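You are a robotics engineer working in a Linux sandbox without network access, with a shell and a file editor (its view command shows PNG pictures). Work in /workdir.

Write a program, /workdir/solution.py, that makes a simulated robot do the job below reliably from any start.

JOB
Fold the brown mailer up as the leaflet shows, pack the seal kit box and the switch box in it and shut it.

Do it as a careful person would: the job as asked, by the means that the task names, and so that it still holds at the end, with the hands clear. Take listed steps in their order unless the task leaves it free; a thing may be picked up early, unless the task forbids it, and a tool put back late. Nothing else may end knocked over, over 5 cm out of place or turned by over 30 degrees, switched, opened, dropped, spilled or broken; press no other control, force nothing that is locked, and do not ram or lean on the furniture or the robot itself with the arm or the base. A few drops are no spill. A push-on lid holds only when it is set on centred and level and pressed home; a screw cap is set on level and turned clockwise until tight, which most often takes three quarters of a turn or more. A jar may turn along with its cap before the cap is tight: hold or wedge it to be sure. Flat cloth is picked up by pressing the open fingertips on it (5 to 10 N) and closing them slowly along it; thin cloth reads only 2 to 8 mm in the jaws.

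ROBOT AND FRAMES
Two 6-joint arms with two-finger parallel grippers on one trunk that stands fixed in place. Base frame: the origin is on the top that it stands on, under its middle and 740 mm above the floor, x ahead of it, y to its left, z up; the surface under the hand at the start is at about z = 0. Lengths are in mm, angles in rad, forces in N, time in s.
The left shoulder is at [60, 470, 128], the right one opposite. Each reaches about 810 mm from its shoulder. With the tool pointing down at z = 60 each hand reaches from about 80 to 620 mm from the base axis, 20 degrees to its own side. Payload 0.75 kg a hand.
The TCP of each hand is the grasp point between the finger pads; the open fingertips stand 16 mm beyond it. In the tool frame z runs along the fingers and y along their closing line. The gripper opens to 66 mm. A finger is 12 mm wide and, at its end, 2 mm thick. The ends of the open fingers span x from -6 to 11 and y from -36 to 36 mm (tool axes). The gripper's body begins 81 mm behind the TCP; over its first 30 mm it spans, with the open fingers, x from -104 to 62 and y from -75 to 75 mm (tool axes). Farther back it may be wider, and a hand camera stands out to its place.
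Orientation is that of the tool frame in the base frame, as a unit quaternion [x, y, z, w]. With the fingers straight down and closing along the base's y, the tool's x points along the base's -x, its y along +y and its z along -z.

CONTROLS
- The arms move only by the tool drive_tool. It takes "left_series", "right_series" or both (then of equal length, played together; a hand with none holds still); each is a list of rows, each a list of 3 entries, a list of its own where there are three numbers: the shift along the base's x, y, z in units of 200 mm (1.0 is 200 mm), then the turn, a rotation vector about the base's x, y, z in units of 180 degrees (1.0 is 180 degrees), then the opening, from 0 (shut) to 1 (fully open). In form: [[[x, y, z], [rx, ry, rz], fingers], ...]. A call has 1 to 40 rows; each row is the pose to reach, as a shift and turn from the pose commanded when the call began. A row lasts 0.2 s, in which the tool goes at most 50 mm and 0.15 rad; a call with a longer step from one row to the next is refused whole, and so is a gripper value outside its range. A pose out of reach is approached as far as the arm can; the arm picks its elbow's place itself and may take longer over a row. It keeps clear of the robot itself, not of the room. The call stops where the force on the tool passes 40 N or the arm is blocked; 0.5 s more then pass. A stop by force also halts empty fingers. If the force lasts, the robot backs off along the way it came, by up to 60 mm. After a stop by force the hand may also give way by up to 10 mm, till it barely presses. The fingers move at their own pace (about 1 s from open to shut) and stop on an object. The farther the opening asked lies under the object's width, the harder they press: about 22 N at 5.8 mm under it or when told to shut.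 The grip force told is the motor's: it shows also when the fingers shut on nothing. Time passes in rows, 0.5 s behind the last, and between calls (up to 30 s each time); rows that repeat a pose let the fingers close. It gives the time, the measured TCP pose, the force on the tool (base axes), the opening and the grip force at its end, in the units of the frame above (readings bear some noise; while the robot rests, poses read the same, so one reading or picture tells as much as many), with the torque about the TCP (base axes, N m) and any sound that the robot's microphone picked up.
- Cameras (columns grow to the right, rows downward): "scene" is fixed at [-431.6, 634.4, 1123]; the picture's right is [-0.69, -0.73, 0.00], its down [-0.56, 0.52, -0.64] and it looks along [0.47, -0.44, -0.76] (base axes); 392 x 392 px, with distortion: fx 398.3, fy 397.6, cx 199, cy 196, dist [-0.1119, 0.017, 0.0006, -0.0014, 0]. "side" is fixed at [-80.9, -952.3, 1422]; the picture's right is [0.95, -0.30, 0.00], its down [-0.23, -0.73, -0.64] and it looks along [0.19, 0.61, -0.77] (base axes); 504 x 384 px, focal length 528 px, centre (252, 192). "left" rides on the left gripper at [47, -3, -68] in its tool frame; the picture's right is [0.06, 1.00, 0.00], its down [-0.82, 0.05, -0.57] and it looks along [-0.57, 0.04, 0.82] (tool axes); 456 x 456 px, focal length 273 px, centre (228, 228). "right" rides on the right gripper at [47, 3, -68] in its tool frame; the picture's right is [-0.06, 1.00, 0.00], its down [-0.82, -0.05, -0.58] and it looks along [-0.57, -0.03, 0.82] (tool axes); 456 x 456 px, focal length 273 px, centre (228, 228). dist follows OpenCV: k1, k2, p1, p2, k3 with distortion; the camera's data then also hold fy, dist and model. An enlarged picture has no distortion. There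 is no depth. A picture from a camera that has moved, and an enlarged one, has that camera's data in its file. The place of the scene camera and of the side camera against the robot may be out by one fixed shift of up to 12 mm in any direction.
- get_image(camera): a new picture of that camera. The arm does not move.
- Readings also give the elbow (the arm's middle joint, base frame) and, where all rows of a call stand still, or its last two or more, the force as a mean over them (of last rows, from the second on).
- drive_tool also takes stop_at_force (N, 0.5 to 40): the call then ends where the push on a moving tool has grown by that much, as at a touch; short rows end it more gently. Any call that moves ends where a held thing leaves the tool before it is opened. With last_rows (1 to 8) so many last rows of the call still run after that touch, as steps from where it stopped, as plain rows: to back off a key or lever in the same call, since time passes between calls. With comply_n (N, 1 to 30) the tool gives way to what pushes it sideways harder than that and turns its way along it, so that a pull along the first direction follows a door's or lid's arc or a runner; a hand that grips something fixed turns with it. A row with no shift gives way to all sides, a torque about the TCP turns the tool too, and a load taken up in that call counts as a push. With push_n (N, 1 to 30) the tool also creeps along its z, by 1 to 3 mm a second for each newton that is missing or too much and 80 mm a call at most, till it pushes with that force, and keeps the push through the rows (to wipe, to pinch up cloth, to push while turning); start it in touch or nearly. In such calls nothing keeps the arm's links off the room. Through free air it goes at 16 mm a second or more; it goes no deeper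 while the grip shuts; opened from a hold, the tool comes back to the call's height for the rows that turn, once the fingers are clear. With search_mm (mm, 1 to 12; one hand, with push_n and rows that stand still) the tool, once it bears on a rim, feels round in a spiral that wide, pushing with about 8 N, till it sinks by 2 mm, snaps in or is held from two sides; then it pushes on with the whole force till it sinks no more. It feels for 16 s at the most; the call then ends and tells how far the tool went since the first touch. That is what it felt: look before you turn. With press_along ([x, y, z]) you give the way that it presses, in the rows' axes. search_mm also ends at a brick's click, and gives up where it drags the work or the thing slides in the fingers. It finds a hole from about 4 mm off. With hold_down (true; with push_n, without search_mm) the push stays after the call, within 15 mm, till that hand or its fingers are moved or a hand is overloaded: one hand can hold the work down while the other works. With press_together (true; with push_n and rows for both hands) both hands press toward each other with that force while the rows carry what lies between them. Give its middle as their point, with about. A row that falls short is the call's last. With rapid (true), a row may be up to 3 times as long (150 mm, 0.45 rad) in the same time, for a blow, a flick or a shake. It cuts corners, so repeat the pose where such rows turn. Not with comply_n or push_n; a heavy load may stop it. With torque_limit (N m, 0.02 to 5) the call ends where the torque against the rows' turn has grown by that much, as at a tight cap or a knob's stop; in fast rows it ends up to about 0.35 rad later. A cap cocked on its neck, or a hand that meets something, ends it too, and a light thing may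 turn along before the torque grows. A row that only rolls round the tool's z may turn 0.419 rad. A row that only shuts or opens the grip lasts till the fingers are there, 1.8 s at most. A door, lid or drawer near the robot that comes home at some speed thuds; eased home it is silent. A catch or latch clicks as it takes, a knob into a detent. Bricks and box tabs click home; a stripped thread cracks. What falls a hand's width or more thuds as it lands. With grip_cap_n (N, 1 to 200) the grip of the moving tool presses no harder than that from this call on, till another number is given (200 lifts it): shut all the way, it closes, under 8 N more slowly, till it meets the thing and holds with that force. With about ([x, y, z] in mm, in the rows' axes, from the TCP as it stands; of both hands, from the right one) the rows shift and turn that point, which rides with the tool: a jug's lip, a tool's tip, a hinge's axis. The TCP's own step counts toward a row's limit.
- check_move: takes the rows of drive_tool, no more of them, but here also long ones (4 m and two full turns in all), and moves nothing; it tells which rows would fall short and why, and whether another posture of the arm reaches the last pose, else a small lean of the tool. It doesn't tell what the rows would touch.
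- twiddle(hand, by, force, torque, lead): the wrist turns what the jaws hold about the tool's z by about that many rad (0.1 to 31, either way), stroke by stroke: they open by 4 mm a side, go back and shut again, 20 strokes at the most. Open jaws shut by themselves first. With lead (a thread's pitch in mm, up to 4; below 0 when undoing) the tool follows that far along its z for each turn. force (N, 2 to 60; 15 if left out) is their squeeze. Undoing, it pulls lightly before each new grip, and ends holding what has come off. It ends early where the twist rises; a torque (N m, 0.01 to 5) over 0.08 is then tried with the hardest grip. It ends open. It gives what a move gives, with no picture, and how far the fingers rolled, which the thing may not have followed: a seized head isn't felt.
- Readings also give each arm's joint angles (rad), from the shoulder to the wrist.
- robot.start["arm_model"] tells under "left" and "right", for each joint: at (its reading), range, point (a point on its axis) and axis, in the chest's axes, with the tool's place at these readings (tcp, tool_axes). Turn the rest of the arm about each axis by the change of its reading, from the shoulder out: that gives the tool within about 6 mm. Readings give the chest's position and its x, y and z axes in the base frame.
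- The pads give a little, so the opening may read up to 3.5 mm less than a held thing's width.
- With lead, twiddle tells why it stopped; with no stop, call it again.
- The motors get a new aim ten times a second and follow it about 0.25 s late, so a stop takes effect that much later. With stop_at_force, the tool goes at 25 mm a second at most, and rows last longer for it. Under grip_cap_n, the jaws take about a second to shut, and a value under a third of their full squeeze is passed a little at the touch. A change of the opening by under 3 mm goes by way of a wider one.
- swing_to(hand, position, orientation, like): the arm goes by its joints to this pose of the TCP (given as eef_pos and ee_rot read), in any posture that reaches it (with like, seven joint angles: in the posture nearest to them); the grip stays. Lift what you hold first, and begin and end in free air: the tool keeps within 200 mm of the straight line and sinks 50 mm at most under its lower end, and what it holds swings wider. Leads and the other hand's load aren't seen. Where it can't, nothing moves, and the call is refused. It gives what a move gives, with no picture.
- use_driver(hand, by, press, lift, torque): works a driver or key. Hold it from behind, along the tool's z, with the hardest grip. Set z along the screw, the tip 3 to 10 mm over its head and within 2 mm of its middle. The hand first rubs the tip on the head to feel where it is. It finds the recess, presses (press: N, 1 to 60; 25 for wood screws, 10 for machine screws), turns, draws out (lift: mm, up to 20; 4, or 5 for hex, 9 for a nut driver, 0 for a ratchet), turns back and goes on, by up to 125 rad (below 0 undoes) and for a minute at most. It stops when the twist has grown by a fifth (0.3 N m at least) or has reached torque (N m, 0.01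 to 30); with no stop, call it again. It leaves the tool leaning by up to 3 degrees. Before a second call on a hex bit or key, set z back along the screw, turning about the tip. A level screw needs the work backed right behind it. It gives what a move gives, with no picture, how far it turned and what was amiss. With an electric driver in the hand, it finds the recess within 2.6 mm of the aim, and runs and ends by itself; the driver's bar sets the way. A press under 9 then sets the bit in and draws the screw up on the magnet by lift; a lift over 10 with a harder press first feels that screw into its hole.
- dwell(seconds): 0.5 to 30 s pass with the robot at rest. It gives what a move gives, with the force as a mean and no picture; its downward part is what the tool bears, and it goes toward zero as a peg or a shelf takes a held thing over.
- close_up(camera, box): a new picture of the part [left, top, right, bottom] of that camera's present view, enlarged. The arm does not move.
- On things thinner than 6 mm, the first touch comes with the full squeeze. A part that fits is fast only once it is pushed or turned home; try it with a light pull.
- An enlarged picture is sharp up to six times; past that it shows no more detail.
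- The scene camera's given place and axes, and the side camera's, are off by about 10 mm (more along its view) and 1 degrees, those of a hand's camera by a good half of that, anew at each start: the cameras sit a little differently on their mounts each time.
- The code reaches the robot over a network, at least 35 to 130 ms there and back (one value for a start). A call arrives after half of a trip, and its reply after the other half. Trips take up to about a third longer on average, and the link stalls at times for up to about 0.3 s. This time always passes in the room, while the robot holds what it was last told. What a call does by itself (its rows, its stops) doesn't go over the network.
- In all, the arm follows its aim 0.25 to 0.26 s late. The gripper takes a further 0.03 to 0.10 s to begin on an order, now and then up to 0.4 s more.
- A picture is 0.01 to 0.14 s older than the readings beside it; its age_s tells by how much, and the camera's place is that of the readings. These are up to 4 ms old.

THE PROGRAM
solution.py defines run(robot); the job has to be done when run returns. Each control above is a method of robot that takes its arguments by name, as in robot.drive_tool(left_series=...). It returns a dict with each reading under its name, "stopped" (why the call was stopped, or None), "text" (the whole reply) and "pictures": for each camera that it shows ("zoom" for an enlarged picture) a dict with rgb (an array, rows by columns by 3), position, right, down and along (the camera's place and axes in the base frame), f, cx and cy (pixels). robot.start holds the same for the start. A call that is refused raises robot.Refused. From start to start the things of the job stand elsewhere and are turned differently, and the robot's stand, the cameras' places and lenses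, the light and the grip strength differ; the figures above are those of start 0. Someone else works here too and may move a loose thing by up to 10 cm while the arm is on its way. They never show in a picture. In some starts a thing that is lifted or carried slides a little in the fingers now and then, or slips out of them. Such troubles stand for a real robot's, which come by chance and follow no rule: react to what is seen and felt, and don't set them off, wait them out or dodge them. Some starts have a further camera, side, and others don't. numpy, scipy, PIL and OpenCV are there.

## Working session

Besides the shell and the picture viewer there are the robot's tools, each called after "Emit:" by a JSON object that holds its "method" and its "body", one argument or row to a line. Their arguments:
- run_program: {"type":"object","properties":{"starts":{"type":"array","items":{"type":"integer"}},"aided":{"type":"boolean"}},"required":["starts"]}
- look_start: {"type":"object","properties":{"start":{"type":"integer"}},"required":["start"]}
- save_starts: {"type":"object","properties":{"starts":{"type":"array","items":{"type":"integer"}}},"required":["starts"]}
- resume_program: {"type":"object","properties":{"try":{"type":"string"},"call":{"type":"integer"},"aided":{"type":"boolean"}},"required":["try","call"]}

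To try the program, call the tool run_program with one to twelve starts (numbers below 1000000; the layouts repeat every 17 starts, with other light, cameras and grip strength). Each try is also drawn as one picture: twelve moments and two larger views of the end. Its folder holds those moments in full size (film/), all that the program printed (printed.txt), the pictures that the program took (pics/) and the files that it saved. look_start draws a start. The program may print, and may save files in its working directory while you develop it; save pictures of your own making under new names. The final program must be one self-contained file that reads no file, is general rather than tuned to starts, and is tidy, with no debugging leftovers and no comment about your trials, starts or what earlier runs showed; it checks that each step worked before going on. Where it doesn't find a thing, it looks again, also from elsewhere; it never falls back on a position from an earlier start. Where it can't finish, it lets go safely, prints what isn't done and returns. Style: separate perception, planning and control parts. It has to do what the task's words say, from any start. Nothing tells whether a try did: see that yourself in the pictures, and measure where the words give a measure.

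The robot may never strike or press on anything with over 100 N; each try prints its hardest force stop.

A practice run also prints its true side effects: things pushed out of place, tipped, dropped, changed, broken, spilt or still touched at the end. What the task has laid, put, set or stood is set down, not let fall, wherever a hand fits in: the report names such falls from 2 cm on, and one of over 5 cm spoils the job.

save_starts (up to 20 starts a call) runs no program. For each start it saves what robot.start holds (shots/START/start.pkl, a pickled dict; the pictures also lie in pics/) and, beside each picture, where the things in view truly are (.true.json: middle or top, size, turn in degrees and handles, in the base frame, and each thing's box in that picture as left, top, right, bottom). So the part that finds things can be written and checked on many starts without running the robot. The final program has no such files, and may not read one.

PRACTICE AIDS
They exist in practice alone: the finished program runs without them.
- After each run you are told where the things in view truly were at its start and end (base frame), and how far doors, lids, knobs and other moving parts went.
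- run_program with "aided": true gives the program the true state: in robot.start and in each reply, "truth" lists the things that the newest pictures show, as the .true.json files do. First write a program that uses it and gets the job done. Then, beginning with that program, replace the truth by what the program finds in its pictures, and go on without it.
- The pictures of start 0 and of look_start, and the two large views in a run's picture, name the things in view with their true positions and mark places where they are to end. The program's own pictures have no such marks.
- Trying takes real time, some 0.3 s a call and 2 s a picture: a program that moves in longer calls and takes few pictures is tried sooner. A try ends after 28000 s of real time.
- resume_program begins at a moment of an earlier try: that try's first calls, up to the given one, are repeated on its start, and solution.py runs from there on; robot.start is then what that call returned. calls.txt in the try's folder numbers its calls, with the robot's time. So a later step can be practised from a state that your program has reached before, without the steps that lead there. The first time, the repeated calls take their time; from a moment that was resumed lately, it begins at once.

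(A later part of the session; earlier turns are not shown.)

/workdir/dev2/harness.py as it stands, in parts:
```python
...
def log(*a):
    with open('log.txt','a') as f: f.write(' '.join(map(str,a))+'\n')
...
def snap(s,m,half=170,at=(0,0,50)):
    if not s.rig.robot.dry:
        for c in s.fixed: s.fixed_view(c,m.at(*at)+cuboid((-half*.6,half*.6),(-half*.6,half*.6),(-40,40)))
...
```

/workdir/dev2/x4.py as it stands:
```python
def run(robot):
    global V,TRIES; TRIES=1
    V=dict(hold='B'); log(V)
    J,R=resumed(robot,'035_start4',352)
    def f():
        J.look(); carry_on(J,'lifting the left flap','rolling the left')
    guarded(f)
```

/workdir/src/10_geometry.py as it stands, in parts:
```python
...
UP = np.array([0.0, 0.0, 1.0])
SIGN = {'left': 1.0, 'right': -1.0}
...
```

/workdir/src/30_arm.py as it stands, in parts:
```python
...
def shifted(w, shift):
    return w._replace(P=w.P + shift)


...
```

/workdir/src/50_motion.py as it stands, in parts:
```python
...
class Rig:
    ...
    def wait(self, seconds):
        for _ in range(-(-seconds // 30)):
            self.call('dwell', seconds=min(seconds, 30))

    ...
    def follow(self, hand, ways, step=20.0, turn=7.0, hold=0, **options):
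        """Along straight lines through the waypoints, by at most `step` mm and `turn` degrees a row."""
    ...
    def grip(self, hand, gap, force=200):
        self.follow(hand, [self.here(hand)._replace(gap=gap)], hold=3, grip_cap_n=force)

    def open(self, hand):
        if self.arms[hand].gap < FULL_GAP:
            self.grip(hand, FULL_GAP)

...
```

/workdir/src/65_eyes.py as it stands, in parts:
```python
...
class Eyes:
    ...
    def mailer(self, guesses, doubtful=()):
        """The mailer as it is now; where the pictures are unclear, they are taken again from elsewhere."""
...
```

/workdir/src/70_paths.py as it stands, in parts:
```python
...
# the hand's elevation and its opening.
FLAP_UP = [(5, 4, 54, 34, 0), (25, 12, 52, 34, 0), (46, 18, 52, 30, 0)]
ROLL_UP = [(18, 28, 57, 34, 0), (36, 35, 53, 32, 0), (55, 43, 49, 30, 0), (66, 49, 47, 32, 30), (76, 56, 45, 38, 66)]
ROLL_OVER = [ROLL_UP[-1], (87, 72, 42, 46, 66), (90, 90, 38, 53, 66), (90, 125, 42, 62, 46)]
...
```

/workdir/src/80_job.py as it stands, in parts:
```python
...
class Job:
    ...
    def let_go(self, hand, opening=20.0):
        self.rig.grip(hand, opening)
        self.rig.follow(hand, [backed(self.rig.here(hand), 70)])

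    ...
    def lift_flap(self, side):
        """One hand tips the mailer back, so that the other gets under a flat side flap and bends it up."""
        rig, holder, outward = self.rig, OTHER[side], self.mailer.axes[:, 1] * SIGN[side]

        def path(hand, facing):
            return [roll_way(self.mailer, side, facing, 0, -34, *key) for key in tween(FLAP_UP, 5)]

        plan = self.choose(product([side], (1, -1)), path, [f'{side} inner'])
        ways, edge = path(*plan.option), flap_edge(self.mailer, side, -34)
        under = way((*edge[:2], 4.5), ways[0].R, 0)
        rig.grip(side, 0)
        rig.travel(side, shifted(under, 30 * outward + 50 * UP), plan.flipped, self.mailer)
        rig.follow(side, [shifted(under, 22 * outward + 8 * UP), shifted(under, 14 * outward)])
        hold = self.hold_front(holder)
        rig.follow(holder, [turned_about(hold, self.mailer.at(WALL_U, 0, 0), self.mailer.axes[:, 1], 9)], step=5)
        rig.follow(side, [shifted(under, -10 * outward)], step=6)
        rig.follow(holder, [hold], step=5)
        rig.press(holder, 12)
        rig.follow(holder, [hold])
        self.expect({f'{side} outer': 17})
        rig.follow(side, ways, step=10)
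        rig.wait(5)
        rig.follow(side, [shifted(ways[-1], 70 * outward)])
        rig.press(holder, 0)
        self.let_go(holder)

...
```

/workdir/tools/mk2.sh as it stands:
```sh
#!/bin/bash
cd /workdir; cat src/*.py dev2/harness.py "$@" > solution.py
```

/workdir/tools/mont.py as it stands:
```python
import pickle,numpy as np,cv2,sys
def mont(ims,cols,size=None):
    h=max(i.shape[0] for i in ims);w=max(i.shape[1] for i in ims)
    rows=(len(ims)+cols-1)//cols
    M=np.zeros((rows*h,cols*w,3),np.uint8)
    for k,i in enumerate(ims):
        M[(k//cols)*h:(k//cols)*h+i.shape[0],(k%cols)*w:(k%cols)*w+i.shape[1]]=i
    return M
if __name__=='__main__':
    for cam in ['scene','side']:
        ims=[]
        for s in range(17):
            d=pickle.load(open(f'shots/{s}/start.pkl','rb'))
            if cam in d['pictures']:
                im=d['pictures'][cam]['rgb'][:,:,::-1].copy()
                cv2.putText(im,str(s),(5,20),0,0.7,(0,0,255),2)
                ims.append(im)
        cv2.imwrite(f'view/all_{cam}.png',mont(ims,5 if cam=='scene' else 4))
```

Emit:
{"method": "resume_program", "body": {
  "try": "035_start4",
  "call": 352,
  "aided": true
}}

```text
start 4: the program ran to its end; ended at 664 s after 20 calls; force stops 1, the hardest at 40 N; side effects: none; picture: runs/036_start4/film.png
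truly, at the start (base frame, mm): brown mailer middle [162.0, 155.0, 2.0], turned -86.0 degrees; seal kit box middle [463.0, -213.0, 10.0], turned 146.0 degrees; brown mailer inside top [166.0, 155.0, 3.0], turned -86.0 degrees; switch box middle [209.0, -170.0, 11.0], turned -57.0 degrees; brown mailer lid middle [351.0, 169.0, 2.0], turned to -0.0 degrees (shut 90.0, open 0.0); brown mailer tuck flap middle [441.0, 176.0, 2.0], turned to -0.0 degrees (shut 90.0, open 0.0); brown mailer right lid wing middle [360.0, 57.0, 2.0], turned to 0.0 degrees (shut 90.0, open 0.0); mailer leaflet middle [592.0, 127.0, 133.0], turned -91.0 degrees; brown mailer left lid wing middle [343.0, 281.0, 2.0], turned to 0.0 degrees (shut 90.0, open 0.0); brown mailer back wall middle [257.0, 162.0, 2.0], turned to -0.0 degrees (shut 90.0, open 0.0); brown mailer right back ear middle [265.0, 40.0, 2.0], turned to 0.0 degrees (shut 90.0, open 0.0); brown mailer left back ear middle [247.0, 284.0, 2.0], turned to 0.0 degrees (shut 90.0, open 0.0); brown mailer right inner wall middle [177.0, -51.0, 2.0], turned to 0.0 degrees (shut 90.0, open 0.0); brown mailer right wall top middle [175.0, -15.0, 2.0], turned to 0.0 degrees (shut 90.0, open 0.0); brown mailer right outer wall middle [172.0, 23.0, 2.0], turned to 0.0 degrees (shut 90.0, open 0.0); brown mailer left outer wall middle [152.0, 287.0, 2.0], turned to 0.0 degrees (shut 90.0, open 0.0)
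truly, at the end (base frame, mm): brown mailer middle [280.0, -6.0, 2.0], turned -90.0 degrees; seal kit box middle [463.0, -213.0, 10.0], turned 146.0 degrees; brown mailer inside top [284.0, -6.0, 3.0], turned -90.0 degrees; switch box middle [319.0, -346.0, 11.0], turned 0.0 degrees; brown mailer left lid wing middle [369.0, 106.0, 127.0], turned to 0.1 degrees (shut 90.0, open 0.0); brown mailer right lid wing middle [368.0, -119.0, 127.0], turned to 0.3 degrees (shut 90.0, open 0.0); brown mailer tuck flap middle [388.0, -7.0, 215.0], turned to -0.0 degrees (shut 90.0, open 0.0); brown mailer lid middle [368.0, -7.0, 127.0], turned to -0.0 degrees (shut 90.0, open 0.0); brown mailer left front ear middle [242.0, 93.0, 38.0], turned to 81.6 degrees (shut 90.0, open 0.0); brown mailer left back ear middle [323.0, 94.0, 39.0], turned to 77.5 degrees (shut 90.0, open 0.0); brown mailer right front ear middle [240.0, -105.0, 38.0], turned to 82.0 degrees (shut 90.0, open 0.0); brown mailer right back ear middle [321.0, -108.0, 39.0], turned to 77.3 degrees (shut 90.0, open 0.0); brown mailer left wall top middle [281.0, 164.0, 2.0], turned to -0.2 degrees (shut 90.0, open 0.0); brown mailer left inner wall middle [281.0, 200.0, 2.0], turned to 0.2 degrees (shut 90.0, open 0.0); brown mailer left outer wall middle [281.0, 126.0, 2.0], turned to 0.0 degrees (shut 90.0, open 0.0); brown mailer right wall top middle [279.0, -176.0, 2.0], turned to -0.2 degrees (shut 90.0, open 0.0)
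truly, parts that move: brown mailer lid turns from 90 (shut) to 0 (open) degrees: -0 at the start, -0 to 0.1 on the way, -0 at the end; brown mailer tuck flap turns from 90 (shut) to 0 (open) degrees: -0 at the start, -0 to -0 on the way, -0 at the end; brown mailer right lid wing turns from 90 (shut) to 0 (open) degrees: 0 at the start, 0 to 0.4 on the way, 0.3 at the end; brown mailer left lid wing turns from 90 (shut) to 0 (open) degrees: 0 at the start, 0 to 0.2 on the way, 0.1 at the end; brown mailer back wall turns from 90 (shut) to 0 (open) degrees: -0 at the start, -0 to 142.5 on the way, 77.7 at the end; brown mailer right back ear turns from 90 (shut) to 0 (open) degrees: 0 at the start, -13.6 to 130.3 on the way, 77.3 at the end; brown mailer left back ear turns from 90 (shut) to 0 (open) degrees: 0 at the start, -13.8 to 130.7 on the way, 77.5 at the end; brown mailer right inner wall turns from 90 (shut) to 0 (open) degrees: 0 at the start, -0.1 to 0.7 on the way, 0.1 at the end
```

```bash
cd /workdir; cat > tools/lg.sh <<'E'
#!/bin/bash
# tools/lg.sh RUN [from-pattern] : the log without swings and idle lines
cat /workdir/runs/$1*/log.txt | sed -n "/${2:-.}/,\$p" | grep -vE '^[0-9]+ [0-9]+s (sw|dw) .*\) $' | sed -E 's/^([0-9]+) [0-9]+s dr /\1 /; s/ \(the readings.*//' | cut -c1-${3:-150}
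E
chmod +x tools/lg.sh; tools/lg.sh 036
```

```text
{'hold': 'B'}
353 644s dw M(280,-6,-0) ba=78 fr=82 lbe=78 lfe=82 rbe=77 rfe=82
  look M(283,-1,0) ba=77 fr=82 lbe=78 lfe=85 rw=2 rbe=76 rfe=83 ri=-3 | d(3.7,5.0,0.8)  share 0.81 0.4s
#### lifting the left flap at call 358
  plan ('left', -1)  2 {'shoulder': 3, 'table': 7} 0.1s
359 l e6/1 F[ 2 -2 1] g0.0/20 M(280,-6,-0) 
361 l e0/0 F[-1 -3 5] g0.0/0 M(280,-6,-0)  MISHAP stopped in row 4 (left hand): the force on the tool passed its limit at 40 N
lifting the left flap: stopped in row 4 (left hand): the force on the tool passed its limit at 40 N
362 l e1/0 F[ 1 1 -3] g15.8/0 M(280,-6,-0) 
363 l e1/0 F[ 0 0 -4] g15.8/0 M(280,-6,-0) 
364 l e1/1 F[ 0 -1 -4] g15.8/0 M(280,-6,-0) 
365 l e4/1 F[ 1 -1 -3] g65.7/0 M(280,-6,-0) 
  look M(283,-1,0) ba=77 fr=82 lbe=78 lfe=84 rw=2 rbe=76 rfe=84 ri=-3 | d(3.5,5.0,0.7)  share 0.82 0.7s
FAILED lifting the left flap
```

```bash
cd /workdir; python - <<'E'
p='src/70_paths.py'; s=open(p).read()
s=s.replace("FLAP_UP = [(5, 4, 54, 34, 0), (25, 12, 52, 34, 0)","FLAP_UP = [(5, 4, 54, 42, 0), (25, 12, 52, 36, 0)")
s=s.replace("ROLL_UP = [(18, 28, 57, 34, 0), (36, 35, 53, 32, 0)","ROLL_UP = [(20, 10, 54, 40, 0), (38, 28, 52, 33, 0)")
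open(p,'w').write(s)
E
tools/mk2.sh dev2/x4.py
```

```text
(no output)
```

Emit:
{"method": "resume_program", "body": {
  "try": "035_start4",
  "call": 352,
  "aided": true
}}

```text
start 4: the program ran to its end; ended at 753 s after 72 calls; force stops 0; side effects: none; picture: runs/037_start4/film.png
truly, at the start (base frame, mm): brown mailer middle [162.0, 155.0, 2.0], turned -86.0 degrees; seal kit box middle [463.0, -213.0, 10.0], turned 146.0 degrees; brown mailer inside top [166.0, 155.0, 3.0], turned -86.0 degrees; switch box middle [209.0, -170.0, 11.0], turned -57.0 degrees; brown mailer lid middle [351.0, 169.0, 2.0], turned to -0.0 degrees (shut 90.0, open 0.0); brown mailer tuck flap middle [441.0, 176.0, 2.0], turned to -0.0 degrees (shut 90.0, open 0.0); brown mailer right lid wing middle [360.0, 57.0, 2.0], turned to 0.0 degrees (shut 90.0, open 0.0); mailer leaflet middle [592.0, 127.0, 133.0], turned -91.0 degrees; brown mailer left lid wing middle [343.0, 281.0, 2.0], turned to 0.0 degrees (shut 90.0, open 0.0); brown mailer back wall middle [257.0, 162.0, 2.0], turned to -0.0 degrees (shut 90.0, open 0.0); brown mailer right back ear middle [265.0, 40.0, 2.0], turned to 0.0 degrees (shut 90.0, open 0.0); brown mailer left back ear middle [247.0, 284.0, 2.0], turned to 0.0 degrees (shut 90.0, open 0.0); brown mailer right inner wall middle [177.0, -51.0, 2.0], turned to 0.0 degrees (shut 90.0, open 0.0); brown mailer right wall top middle [175.0, -15.0, 2.0], turned to 0.0 degrees (shut 90.0, open 0.0); brown mailer right outer wall middle [172.0, 23.0, 2.0], turned to 0.0 degrees (shut 90.0, open 0.0); brown mailer left outer wall middle [152.0, 287.0, 2.0], turned to 0.0 degrees (shut 90.0, open 0.0)
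truly, at the end (base frame, mm): brown mailer middle [278.0, -9.0, 2.0], turned -93.0 degrees; seal kit box middle [463.0, -213.0, 10.0], turned 146.0 degrees; brown mailer inside top [282.0, -9.0, 3.0], turned -93.0 degrees; switch box middle [319.0, -346.0, 11.0], turned 0.0 degrees; brown mailer tuck flap middle [375.0, -14.0, 217.0], turned to -0.0 degrees (shut 90.0, open 0.0); brown mailer left lid wing middle [367.0, 99.0, 128.0], turned to 0.1 degrees (shut 90.0, open 0.0); brown mailer right lid wing middle [354.0, -126.0, 128.0], turned to 0.3 degrees (shut 90.0, open 0.0); brown mailer lid middle [360.0, -13.0, 128.0], turned to -0.0 degrees (shut 90.0, open 0.0); brown mailer left front ear middle [244.0, 90.0, 39.0], turned to 85.5 degrees (shut 90.0, open 0.0); brown mailer left back ear middle [324.0, 90.0, 38.0], turned to 76.7 degrees (shut 90.0, open 0.0); brown mailer right front ear middle [233.0, -105.0, 39.0], turned to 82.0 degrees (shut 90.0, open 0.0); brown mailer right back ear middle [313.0, -112.0, 38.0], turned to 77.5 degrees (shut 90.0, open 0.0); brown mailer left wall top middle [288.0, 160.0, 11.0], turned to 0.4 degrees (shut 90.0, open 0.0); brown mailer front wall middle [211.0, -5.0, 35.0], turned to 79.8 degrees (shut 90.0, open 0.0); brown mailer left inner wall middle [290.0, 196.0, 16.0], turned to 0.6 degrees (shut 90.0, open 0.0); brown mailer left outer wall middle [286.0, 123.0, 6.0], turned to 7.6 degrees (shut 90.0, open 0.0)
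truly, parts that move: brown mailer lid turns from 90 (shut) to 0 (open) degrees: -0 at the start, -0 to -0 on the way, -0 at the end; brown mailer tuck flap turns from 90 (shut) to 0 (open) degrees: -0 at the start, -0 to -0 on the way, -0 at the end; brown mailer right lid wing turns from 90 (shut) to 0 (open) degrees: 0 at the start, 0 to 0.3 on the way, 0.3 at the end; brown mailer left lid wing turns from 90 (shut) to 0 (open) degrees: 0 at the start, 0 to 0.1 on the way, 0.1 at the end; brown mailer back wall turns from 90 (shut) to 0 (open) degrees: -0 at the start, -0 to 92.2 on the way, 80.8 at the end; brown mailer right back ear turns from 90 (shut) to 0 (open) degrees: 0 at the start, 0 to 87.3 on the way, 77.5 at the end; brown mailer left back ear turns from 90 (shut) to 0 (open) degrees: 0 at the start, 0 to 77.5 on the way, 76.7 at the end; brown mailer right inner wall turns from 90 (shut) to 0 (open) degrees: 0 at the start, 0 to 0.1 on the way, 0 at the end
```

```bash
cd /workdir; tools/lg.sh 037 'lifting the left flap'
```

```text
#### lifting the left flap at call 358
  plan ('left', -1)  7 {'shoulder': 7} 0.1s
359 l e6/1 F[ 1 -2 1] g0.4/20 M(280,-6,-0) 
361 l e1/0 F[-3 2 2] g0.4/19 M(280,-6,-0) 
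  plan ('right', 15, 1)  25 {} 0.0s
363 r e1/0 F[ 0 -1 2] g24.0/0 M(280,-6,-0) 
364 r e2/0 F[ 0 -2 6] g1.9/28 M(280,-6,-0) 
365 r e0/0 F[-2 -4 0] g1.9/28 M(280,-4,0)  tilt9 z12
366 l e5/1 F[-1 11 1] g0.4/20 M(281,-9,0) fr=84 lo=3 tilt8 z12
367 r e5/1 F[-1 -4 4] g2.0/28 M(280,-10,0) fr=82 lt=6 li=6 tilt2 z5
368 r e5/1 F[ 0 -6 16] g2.0/28 M(280,-11,-1) lo=0
369 l e0/0 F[ 1 3 -2] g0.4/20 M(280,-10,-1) lo=44 lt=9 li=9
370 673s dw M(280,-10,-1) lo=47
371 l e2/0 F[ 3 -1 -2] g0.4/20 M(280,-10,-1) lo=20 lt=0 li=1
372 r e4/1 F[ 0 0 -3] g19.8/0 M(280,-10,-1) 
373 r e3/1 F[ 0 -1 -3] g19.8/0 M(280,-10,-1) 
374 l e3/0 F[ 2 0 -4] g65.9/0 M(280,-10,-1) 
378 r e7/1 F[ 0 2 -2] g65.9/0 M(280,-10,-1) 
  look M(284,-5,0) ba=77 fr=80 lbe=77 lfe=85 lo=21 rbe=76 rfe=84 ro=2 ri=-3 | d(3.7,5.0,0.7)  share 0.82 0.6s
#### rolling the left wall at call 383
  plan ('left', 1, -4, -26) flip 0 {'joints': 2, 'left wing': 11, 'lid': 13, 'shoulder': 13} 0.2s
  plan ('right', Grasp(panel='right back ear', point=(105.5, -129.0), slant=(-35.00000000000001), facing=1.0))  12 {} 0.1s
385 r e1/0 F[0 1 2] g23.8/0 M(280,-10,-1) 
386 r e3/0 F[-1 2 6] g1.9/28 M(280,-11,-1) rbe=75
387 r e1/0 F[-1 -6 1] g1.9/28 M(281,-10,-2) ba=89 rbe=87 tilt2 z3
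388 r e3/1 F[ 0 0 14] g1.9/28 M(280,-10,-2) ba=91
389 l e2/0 F[-2 2 -2] g0.3/21 M(280,-10,-2) 
392 706s sw l e0/0 F[0 0 2] g0.3/21 M(280,-10,-2) lo=3
393 l e1/0 F[-3 2 1] g0.3/21 M(280,-10,-2) 
394 l e38/7 F[-2 3 0] g5.9/0 M(280,-10,-2) 
395 l e0/0 F[-1 3 0] g66.1/0 M(280,-10,-2) 
398 l e1/0 F[-2 3 1] g66.1/0 M(280,-10,-2) 
399 l e1/0 F[-2 4 0] g66.1/0 M(280,-10,-2) 
400 l e0/0 F[-3 4 0] g45.3/0 M(280,-10,-2) lfe=89
403 l e1/0 F[-2 4 -1] g34.8/0 M(280,-10,-2) lfe=86
404 l e0/0 F[-2 4 -1] g23.8/0 M(280,-10,-2) 
405 l e1/0 F[-3 5 0] g13.2/0 M(280,-10,-2) 
408 l e0/1 F[-1 1 -1] g3.3/28 M(280,-10,-2) 
409 l e1/0 F[-1 2 1] g26.4/0 M(280,-10,-2) 
410 l e1/0 F[ 0 0 -2] g26.4/0 M(280,-10,-2) 
411 r e4/0 F[ 0 1 -1] g19.9/0 M(280,-10,-2) ba=81 lo=8 rbe=79
412 r e2/0 F[ 0 -1 -2] g19.9/0 M(279,-9,-3) rbe=78
413 l e4/0 F[ 1 -2 -2] g65.9/0 M(279,-9,-3) 
419 r e6/1 F[ 1 2 -2] g66.0/0 M(278,-9,-3) 
  look M(283,-4,-2) ba=81 fr=79 lbe=88 lfe=89 li=16 rbe=76 rfe=83 ro=2 ri=-4 | d(4.0,5.0,0.8) lbe=88/77 lfe=89/86 lo=1/8 li=16/1 ri=-4/0 share 0.83 1.
FAILED rolling the left wall
```

```bash
cd /workdir; python - <<'E'
p='src/70_paths.py'; s=open(p).read()
s=s.replace("FLAP_UP = [(5, 4, 54, 42, 0), (25, 12, 52, 36, 0)","FLAP_UP = [(5, 2, 60, 42, 0), (14, 6, 58, 39, 0), (28, 12, 52, 34, 0)")
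open(p,'w').write(s)
p='src/80_job.py'; s=open(p).read()
s=s.replace("""        rig.follow(side, [shifted(under, -10 * outward)], step=6)
        rig.follow(holder, [hold], step=5)""","""        rig.follow(side, [shifted(under, -5 * outward), shifted(under, 14 * UP - 6 * outward)], step=6)
        rig.follow(holder, [hold], step=5)""")
s=s.replace("rig.follow(side, ways, step=10)\n        rig.wait(5)","rig.follow(side, ways[2:], step=10)\n        rig.wait(5)")
s=s.replace("self.mailer.axes[:, 1], 9)]","self.mailer.axes[:, 1], 10)]")
s=s.replace("""        rig.grip(side, 0)
        self.let_go(side, 26)""","""        for force in (6, 14, 200):
            rig.grip(side, 0, force)
        self.eyes.snap(self.mailer, 150, (0, 100 * SIGN[side], 50))
        self.let_go(side, 26)""")
open(p,'w').write(s)
E
sed -i "s/hold='B'/hold='A'/" dev2/x4.py; tools/mk2.sh dev2/x4.py
```

```text
(no output)
```

Emit:
{"method": "resume_program", "body": {
  "try": "035_start4",
  "call": 352,
  "aided": true
}}

```text
start 4: the program ran to its end; ended at 754 s after 74 calls; force stops 0; side effects: none; picture: runs/038_start4/film.png
truly, at the start (base frame, mm): brown mailer middle [162.0, 155.0, 2.0], turned -86.0 degrees; seal kit box middle [463.0, -213.0, 10.0], turned 146.0 degrees; brown mailer inside top [166.0, 155.0, 3.0], turned -86.0 degrees; switch box middle [209.0, -170.0, 11.0], turned -57.0 degrees; brown mailer lid middle [351.0, 169.0, 2.0], turned to -0.0 degrees (shut 90.0, open 0.0); brown mailer tuck flap middle [441.0, 176.0, 2.0], turned to -0.0 degrees (shut 90.0, open 0.0); brown mailer right lid wing middle [360.0, 57.0, 2.0], turned to 0.0 degrees (shut 90.0, open 0.0); mailer leaflet middle [592.0, 127.0, 133.0], turned -91.0 degrees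; brown mailer left lid wing middle [343.0, 281.0, 2.0], turned to 0.0 degrees (shut 90.0, open 0.0); brown mailer back wall middle [257.0, 162.0, 2.0], turned to -0.0 degrees (shut 90.0, open 0.0); brown mailer right back ear middle [265.0, 40.0, 2.0], turned to 0.0 degrees (shut 90.0, open 0.0); brown mailer left back ear middle [247.0, 284.0, 2.0], turned to 0.0 degrees (shut 90.0, open 0.0); brown mailer right inner wall middle [177.0, -51.0, 2.0], turned to 0.0 degrees (shut 90.0, open 0.0); brown mailer right wall top middle [175.0, -15.0, 2.0], turned to 0.0 degrees (shut 90.0, open 0.0); brown mailer right outer wall middle [172.0, 23.0, 2.0], turned to 0.0 degrees (shut 90.0, open 0.0); brown mailer left outer wall middle [152.0, 287.0, 2.0], turned to 0.0 degrees (shut 90.0, open 0.0)
truly, at the end (base frame, mm): brown mailer middle [278.0, -11.0, 2.0], turned -91.0 degrees; seal kit box middle [463.0, -213.0, 10.0], turned 146.0 degrees; brown mailer inside top [282.0, -11.0, 3.0], turned -91.0 degrees; switch box middle [319.0, -346.0, 11.0], turned 0.0 degrees; brown mailer left wall top middle [281.0, 102.0, 65.0], turned to 152.7 degrees (shut 90.0, open 0.0); brown mailer left lid wing middle [414.0, 99.0, 108.0], turned to 0.1 degrees (shut 90.0, open 0.0); brown mailer tuck flap middle [461.0, -15.0, 183.0], turned to -0.0 degrees (shut 90.0, open 0.0); brown mailer right lid wing middle [408.0, -126.0, 108.0], turned to 0.3 degrees (shut 90.0, open 0.0); brown mailer left outer wall middle [281.0, 96.0, 35.0], turned to 75.5 degrees (shut 90.0, open 0.0); brown mailer left inner wall middle [281.0, 81.0, 35.0], turned to 6.4 degrees (shut 90.0, open 0.0); brown mailer left front ear middle [212.0, 60.0, 35.0], turned to 163.5 degrees (shut 90.0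, open 0.0); brown mailer lid middle [411.0, -14.0, 108.0], turned to -0.1 degrees (shut 90.0, open 0.0); brown mailer right front ear middle [226.0, -108.0, 43.0], turned to 82.0 degrees (shut 90.0, open 0.0); brown mailer left back ear middle [352.0, 56.0, 34.0], turned to 161.5 degrees (shut 90.0, open 0.0); brown mailer right back ear middle [333.0, -113.0, 44.0], turned to 77.2 degrees (shut 90.0, open 0.0); brown mailer right inner wall middle [273.0, -217.0, 2.0], turned to 0.2 degrees (shut 90.0, open 0.0)
truly, parts that move: brown mailer lid turns from 90 (shut) to 0 (open) degrees: -0 at the start, -0.1 to -0 on the way, -0.1 at the end; brown mailer tuck flap turns from 90 (shut) to 0 (open) degrees: -0 at the start, -0 to -0 on the way, -0 at the end; brown mailer right lid wing turns from 90 (shut) to 0 (open) degrees: 0 at the start, 0 to 0.3 on the way, 0.3 at the end; brown mailer left lid wing turns from 90 (shut) to 0 (open) degrees: 0 at the start, 0 to 0.1 on the way, 0.1 at the end; brown mailer back wall turns from 90 (shut) to 0 (open) degrees: -0 at the start, -0 to 77.7 on the way, 56.2 at the end; brown mailer right back ear turns from 90 (shut) to 0 (open) degrees: 0 at the start, 0 to 77.3 on the way, 77.2 at the end; brown mailer left back ear turns from 90 (shut) to 0 (open) degrees: 0 at the start, 0 to 170.7 on the way, 161.5 at the end; brown mailer right inner wall turns from 90 (shut) to 0 (open) degrees: 0 at the start, 0 to 2.1 on the way, 0.2 at the end
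```

```bash
cd /workdir; tools/lg.sh 038 'lifting the left flap' | grep -vE '\) $'; cat tools/show.py | head -20; ls runs/038*/pics | tail -22 | tr '\n' ' '
```

```text
#### lifting the left flap at call 358
  plan ('left', -1)  6 {'shoulder': 6} 0.1s
  plan ('right', 15, 1)  25 {} 0.0s
365 r e1/0 F[-3 -4 0] g1.9/28 M(281,-5,0)  tilt10 z13
366 l e2/1 F[ 1 4 -4] g0.4/20 M(281,-6,0) lo=4 lt=3 li=2 tilt10 z13
367 r e2/0 F[ 2 6 -1] g1.9/28 M(279,-5,0) lo=7 tilt2 z4
369 l e1/0 F[-1 1 -2] g0.4/19 M(277,-9,-1) lo=46 lt=9 li=8
370 674s dw M(277,-9,-1) lo=48
371 l e2/1 F[ 3 -1 -3] g0.4/20 M(277,-9,-1) lo=21 lt=0 li=1
  look M(281,-4,-0) ba=77 fr=81 lbe=76 lfe=85 lo=21 rbe=76 rfe=84 ro=2 ri=-3 | d(3.7,4.9,0.7)  share 0.81 0.7s
#### rolling the left wall at call 383
  plan ('left', 1, -8, -18) flip 5 {'joints': 9} 0.2s
  plan ('right', -90.0)  22 {} 0.0s
393 l e38/8 F[-2 4 1] g5.9/0 M(277,-11,-1) lo=51 lt=2 ro=8 rt=2 ri=2 tilt12 z28
394 l e1/0 F[-2 5 0] g65.6/0 M(277,-10,-1) lbe=90 lfe=90 lo=90 rt=0 tilt10 z19
397 l e6/1 F[-5 20 10] g65.0/0 M(278,-10,-1) fr=68 lbe=151 lfe=154 lo=108 lt=24 tilt8 z15
398 l e4/1 F[-1 8 3] g65.9/0 M(279,-9,-1) ba=60 fr=61 lbe=148 lfe=150 lo=111 lt=34 li=7 ro=-0
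399 l e8/1 F[0 2 4] g46.8/2 M(279,-9,-1) ba=57 fr=58 lbe=150 lt=87 li=8
402 l e19/3 F[ 0 -6 9] g36.6/5 M(279,-9,-1) ba=55 lbe=162 lfe=163 lt=111 li=3
403 l e28/4 F[-1 -6 16] g26.5/6 M(279,-9,-1) fr=60 lbe=170 lfe=171 lo=110 lt=124 li=-0
404 l e31/4 F[-2 0 22] g16.5/18 M(279,-9,-1) fr=62 lo=101 lt=147 li=-11
407 l e32/5 F[ 0 -3 24] g17.2/8 M(279,-9,-1) lt=142 li=-6
409 l e32/5 F[-1 1 29] g16.1/28 M(279,-9,-1) lt=149 li=-13
412 l e8/1 F[-1 0 2] g26.6/1 M(279,-9,-1) fr=66 lbe=164 lfe=167 lo=85 li=6
413 l e1/0 F[-1 0 -2] g26.1/0 M(279,-9,-1) lbe=161 lfe=164 lo=76 lt=153
  look M(282,-6,-1) ba=56 fr=65 lbe=134 lfe=132 lo=75 lt=78 li=84 rbe=76 rfe=80 ro=3 ri=-4 | d(3.9,5.0,0.6) lbe=134/162 lfe=132/164 lt=78/153 li=84/6 
FAILED rolling the left wall
import sys,glob,cv2,os; sys.path.insert(0,'/workdir/tools')
from mont import mont
# usage: show.py run cols scale [pattern|indices]
run=sorted(glob.glob(f'/workdir/runs/{int(sys.argv[1]):03d}_*'))[0]
cols=int(sys.argv[2]); sc=float(sys.argv[3])
fs=sorted(f for f in glob.glob(run+'/pics/*.png') if not os.path.basename(f).startswith('000'))
if len(sys.argv)>4:
    a=sys.argv[4]
    if a[0].isalpha(): fs=[f for f in fs if any(x in os.path.basename(f) for x in a.split(','))]
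    else: fs=eval('fs['+a+']')
if len(sys.argv)>5: fs=eval('fs['+sys.argv[5]+']')
ims=[]
for f in fs:
    im=cv2.resize(cv2.imread(f),None,fx=sc,fy=sc,interpolation=cv2.INTER_AREA)
    cv2.putText(im,os.path.basename(f)[:-4],(3,14),0,0.45,(0,0,255),1); ims.append(im)
print(len(ims)); cv2.imwrite('/workdir/view/a.png',mont(ims,cols))
446_zoom.json 446_zoom.png 450_zoom.json 450_zoom.png 451_zoom.json 451_zoom.png 455_zoom.json 455_zoom.png 456_zoom.json 456_zoom.png 460_zoom.json 460_zoom.png 461_zoom.json 461_zoom.png 470_left.json 470_left.png 475_right.json 475_right.png 476_zoom.json 476_zoom.png 477_zoom.json 477_zoom.png 
```

```bash
cd /workdir && ls && wc -l src/*.py dev2/*.py && cat src/20_mailer.py src/70_paths.py
```

```text
cal.pkl
dev
dev2
fits.pkl
pics
runs
shots
solution.py
src
start0
tools
view
  102 src/10_geometry.py
   87 src/20_mailer.py
  133 src/30_arm.py
  153 src/40_planner.py
  130 src/50_motion.py
  365 src/60_vision.py
  185 src/65_eyes.py
   73 src/70_paths.py
  373 src/80_job.py
    8 dev2/dbg.py
  152 dev2/harness.py
   30 dev2/trueeyes.py
    5 dev2/x1.py
    6 dev2/x2.py
    4 dev2/x3.py
    7 dev2/x4.py
 1813 total

# =============================================================== the mailer
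# Its frame: u runs from the front wall toward the lid, v to the left, w up.

CARD = 3.0
WALL_U, EAR_V, LID_U, TUCK_U, WING_V = 61.5, 95.0, 129.5, 249.0, 87.0
OUTER_V, TOP_V, INNER_V, EAR_EDGE_V = 98.3, 166.3, 173.2, 152.0
Panel = namedtuple('Panel', 'parent outward crease outline')


def rectangle(u0, u1, v0, v1):
    return [(u0, v0), (u1, v0), (u1, v1), (u0, v1)]


def mirrored(outline, su, sv):
    return [(su * u, sv * v) for u, v in outline]


def symmetric(half):
    return half + mirrored(half[::-1], 1, -1)


def cut_panels():
    """The panels of the blank as they lie when it is flat; parents come first."""
    wing = [(132.5, 87), (133, 91), (138, 103), (146, 114.5), (157, 126), (170, 137), (184, 145.4),
            (222, 145.4), (242.5, 87)]
    ear = [(65, 95), (65, 149), (67, 152), (112, 152), (126, 128), (127, 95)]
    inner = [(57, INNER_V), (57, 239), (44, 239), (43, 242), (23, 242), (22, 239)]
    panels = {
        'base': Panel(None, None, 0, rectangle(-WALL_U, WALL_U, -OUTER_V, OUTER_V)),
        'back': Panel('base', (1, 0), WALL_U, rectangle(WALL_U, LID_U, -EAR_V, EAR_V)),
        'lid': Panel('back', (1, 0), LID_U, rectangle(LID_U, TUCK_U, -WING_V, WING_V)),
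        'tuck': Panel('lid', (1, 0), TUCK_U,
                      symmetric([(310, 64), (308, 72), (301, 79.5), (292, 82.3), (TUCK_U, 82.3)])),
        'front': Panel('base', (-1, 0), WALL_U, symmetric([(-WALL_U, 95), (-129, 95), (-129, 10), (-122, 7)])),
    }
    for side, s in SIGN.items():
        panels[f'{side} wing'] = Panel('lid', (0, s), WING_V, mirrored(wing, 1, s))
        for end, e in END.items():
            panels[f'{side} {end} ear'] = Panel(end, (0, s), EAR_V, mirrored(ear, e, s))
        panels[f'{side} outer'] = Panel('base', (0, s), OUTER_V, rectangle(-WALL_U, WALL_U, s * OUTER_V, s * TOP_V))
        panels[f'{side} top'] = Panel(f'{side} outer', (0, s), TOP_V, rectangle(-57.5, 57.5, s * TOP_V, s * INNER_V))
        panels[f'{side} inner'] = Panel(f'{side} top', (0, s), INNER_V,
                                        mirrored(inner, 1, s) + mirrored(inner[::-1], -1, s))
    return panels


PANELS = cut_panels()
CREASES = [name for name in PANELS if name != 'base']


class Mailer:
    """One state of the mailer: where its base lies and how far each crease is folded."""

    def __init__(self, x, y, yaw, angles=None):
        self.x, self.y, self.yaw = float(x), float(y), float(yaw)
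        self.angles = {name: float((angles or {}).get(name, 0.0)) for name in CREASES}
        self.axes = yawed(yaw)
        self._frames = {'base': (self.axes, np.array([self.x, self.y, 0.0]))}

    def __getitem__(self, crease):
        return self.angles[crease]

    def bent(self, angles):
        return Mailer(self.x, self.y, self.yaw, {**self.angles, **angles})

    def placed(self, x, y, yaw):
        return Mailer(x, y, yaw, self.angles)

    def frame(self, name):
        """Rotation and shift that take a panel from the flat blank to where it is."""
        if name not in self._frames:
            panel = PANELS[name]
            du, dv = panel.outward
            fold = rotation(np.array([dv, -du, 0.0]) * np.radians(self.angles[name]))
            hinge = np.array([du * panel.crease, dv * panel.crease, CARD / 2])
            R, t = self.frame(panel.parent)
            self._frames[name] = (R @ fold, t + R @ (hinge - fold @ hinge))
        return self._frames[name]

    def point(self, name, u, v, w=CARD / 2):
        R, t = self.frame(name)
        return t + R @ (u, v, w)

    def at(self, u, v, w):
        return self.point('base', u, v, w)


# =============================================================== hand paths for the folds

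Grasp = namedtuple('Grasp', 'panel point slant facing')


def pinch_way(mailer, grasp, gap=0.0):
    """The fingers pinch a panel at a point; the hand lies in the panel's plane, toward `slant`."""
    R, _ = mailer.frame(grasp.panel)
    body = np.array([cos(grasp.slant), sin(grasp.slant), 0.0])
    return way(mailer.point(grasp.panel, *grasp.point), R @ aim(body, grasp.facing * np.cross(UP, body)), gap, mailer)


def fold_ways(mailer, grasp, creases, keys, step=6.0):
    """The pinched panel is led through the key angles of the creases."""
    return [pinch_way(mailer.bent(dict(zip(creases, key))), grasp) for key in tween(keys, step)]


def ear_grasp(side, end, height, out, slant, facing=1):
    s, e = SIGN[side], END[end]
    return Grasp(f'{side} {end} ear', (e * (WALL_U + height), s * (EAR_V + out)),
                 np.degrees(np.arctan2(s * cos(slant), e * sin(slant))), facing * s * e)


SPAN = 63.0


def span_way(mailer, ear, facing, tilt, outward, height, gap=SPAN):
    """One fingertip stands by a flat ear's crease, the other at its free edge; tilting lifts the edge."""
    s, e = PANELS[ear].outward[1], END[PANELS[ear].parent]
    R = mailer.axes @ aim((0, -s * sin(tilt), cos(tilt)), (facing, 0, 0))
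    place = mailer.at(90 * e, s * (EAR_EDGE_V + outward - SPAN), height)
    return way(place, R, gap, mailer, fingertip(SPAN, s * facing))


def side_wall_state(mailer, side, outer, roll):
    return mailer.bent({f'{side} outer': outer, f'{side} top': roll / 2, f'{side} inner': roll / 2})


def roll_of(mailer, side):
    return mailer[f'{side} top'] + mailer[f'{side} inner']


def flap_edge(mailer, side, u):
    return mailer.point(f'{side} inner', u, SIGN[side] * (INNER_V + 66), 0)


def turned_about(w, pivot, axis, angle):
    turn = rotation(np.radians(angle) * axis)
    return w._replace(P=pivot + turn @ (w.P - pivot), R=turn @ w.R)


# Outer wall's angle, roll of the inner wall, the fingertip's distance from the inner wall's crease,
# the hand's elevation and its opening.
FLAP_UP = [(5, 2, 60, 42, 0), (14, 6, 58, 39, 0), (28, 12, 52, 34, 0), (46, 18, 52, 30, 0)]
ROLL_UP = [(20, 10, 54, 40, 0), (38, 28, 52, 33, 0), (55, 43, 49, 30, 0), (66, 49, 47, 32, 30), (76, 56, 45, 38, 66)]
ROLL_OVER = [ROLL_UP[-1], (87, 72, 42, 46, 66), (90, 90, 38, 53, 66), (90, 125, 42, 62, 46)]
ROLL_DOWN = [ROLL_OVER[-1], (90, 150, 45, 73, 35), (90, 165, 47, 79, 24), (90, 180, 48, 82, 13)]


def roll_way(mailer, side, facing, lean, u, outer, roll, reach, elevation, gap):
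    """The upper finger leads the inner wall by its back; the lower one comes to lie on the outer wall."""
    s = SIGN[side]
    state = side_wall_state(mailer, side, outer, roll)
    R = aim((0, s * cos(elevation), sin(elevation)), (facing, 0, 0)) @ rot_y(np.radians(lean * min(outer / 80, 1)))
    place = state.point(f'{side} inner', u, s * (INNER_V + reach), 0)
    return way(place, mailer.axes @ R, gap, state, fingertip(gap, s * facing))


def box_way(box, turn, height, gap, mailer=None):
    """The fingers stand on either side of a box, across its width, their tips at a height over its floor."""
    R = aim(UP, (cos(box.yaw + turn), sin(box.yaw + turn), 0))
    return way((box.x, box.y, box.floor + height), R, gap, mailer)
```

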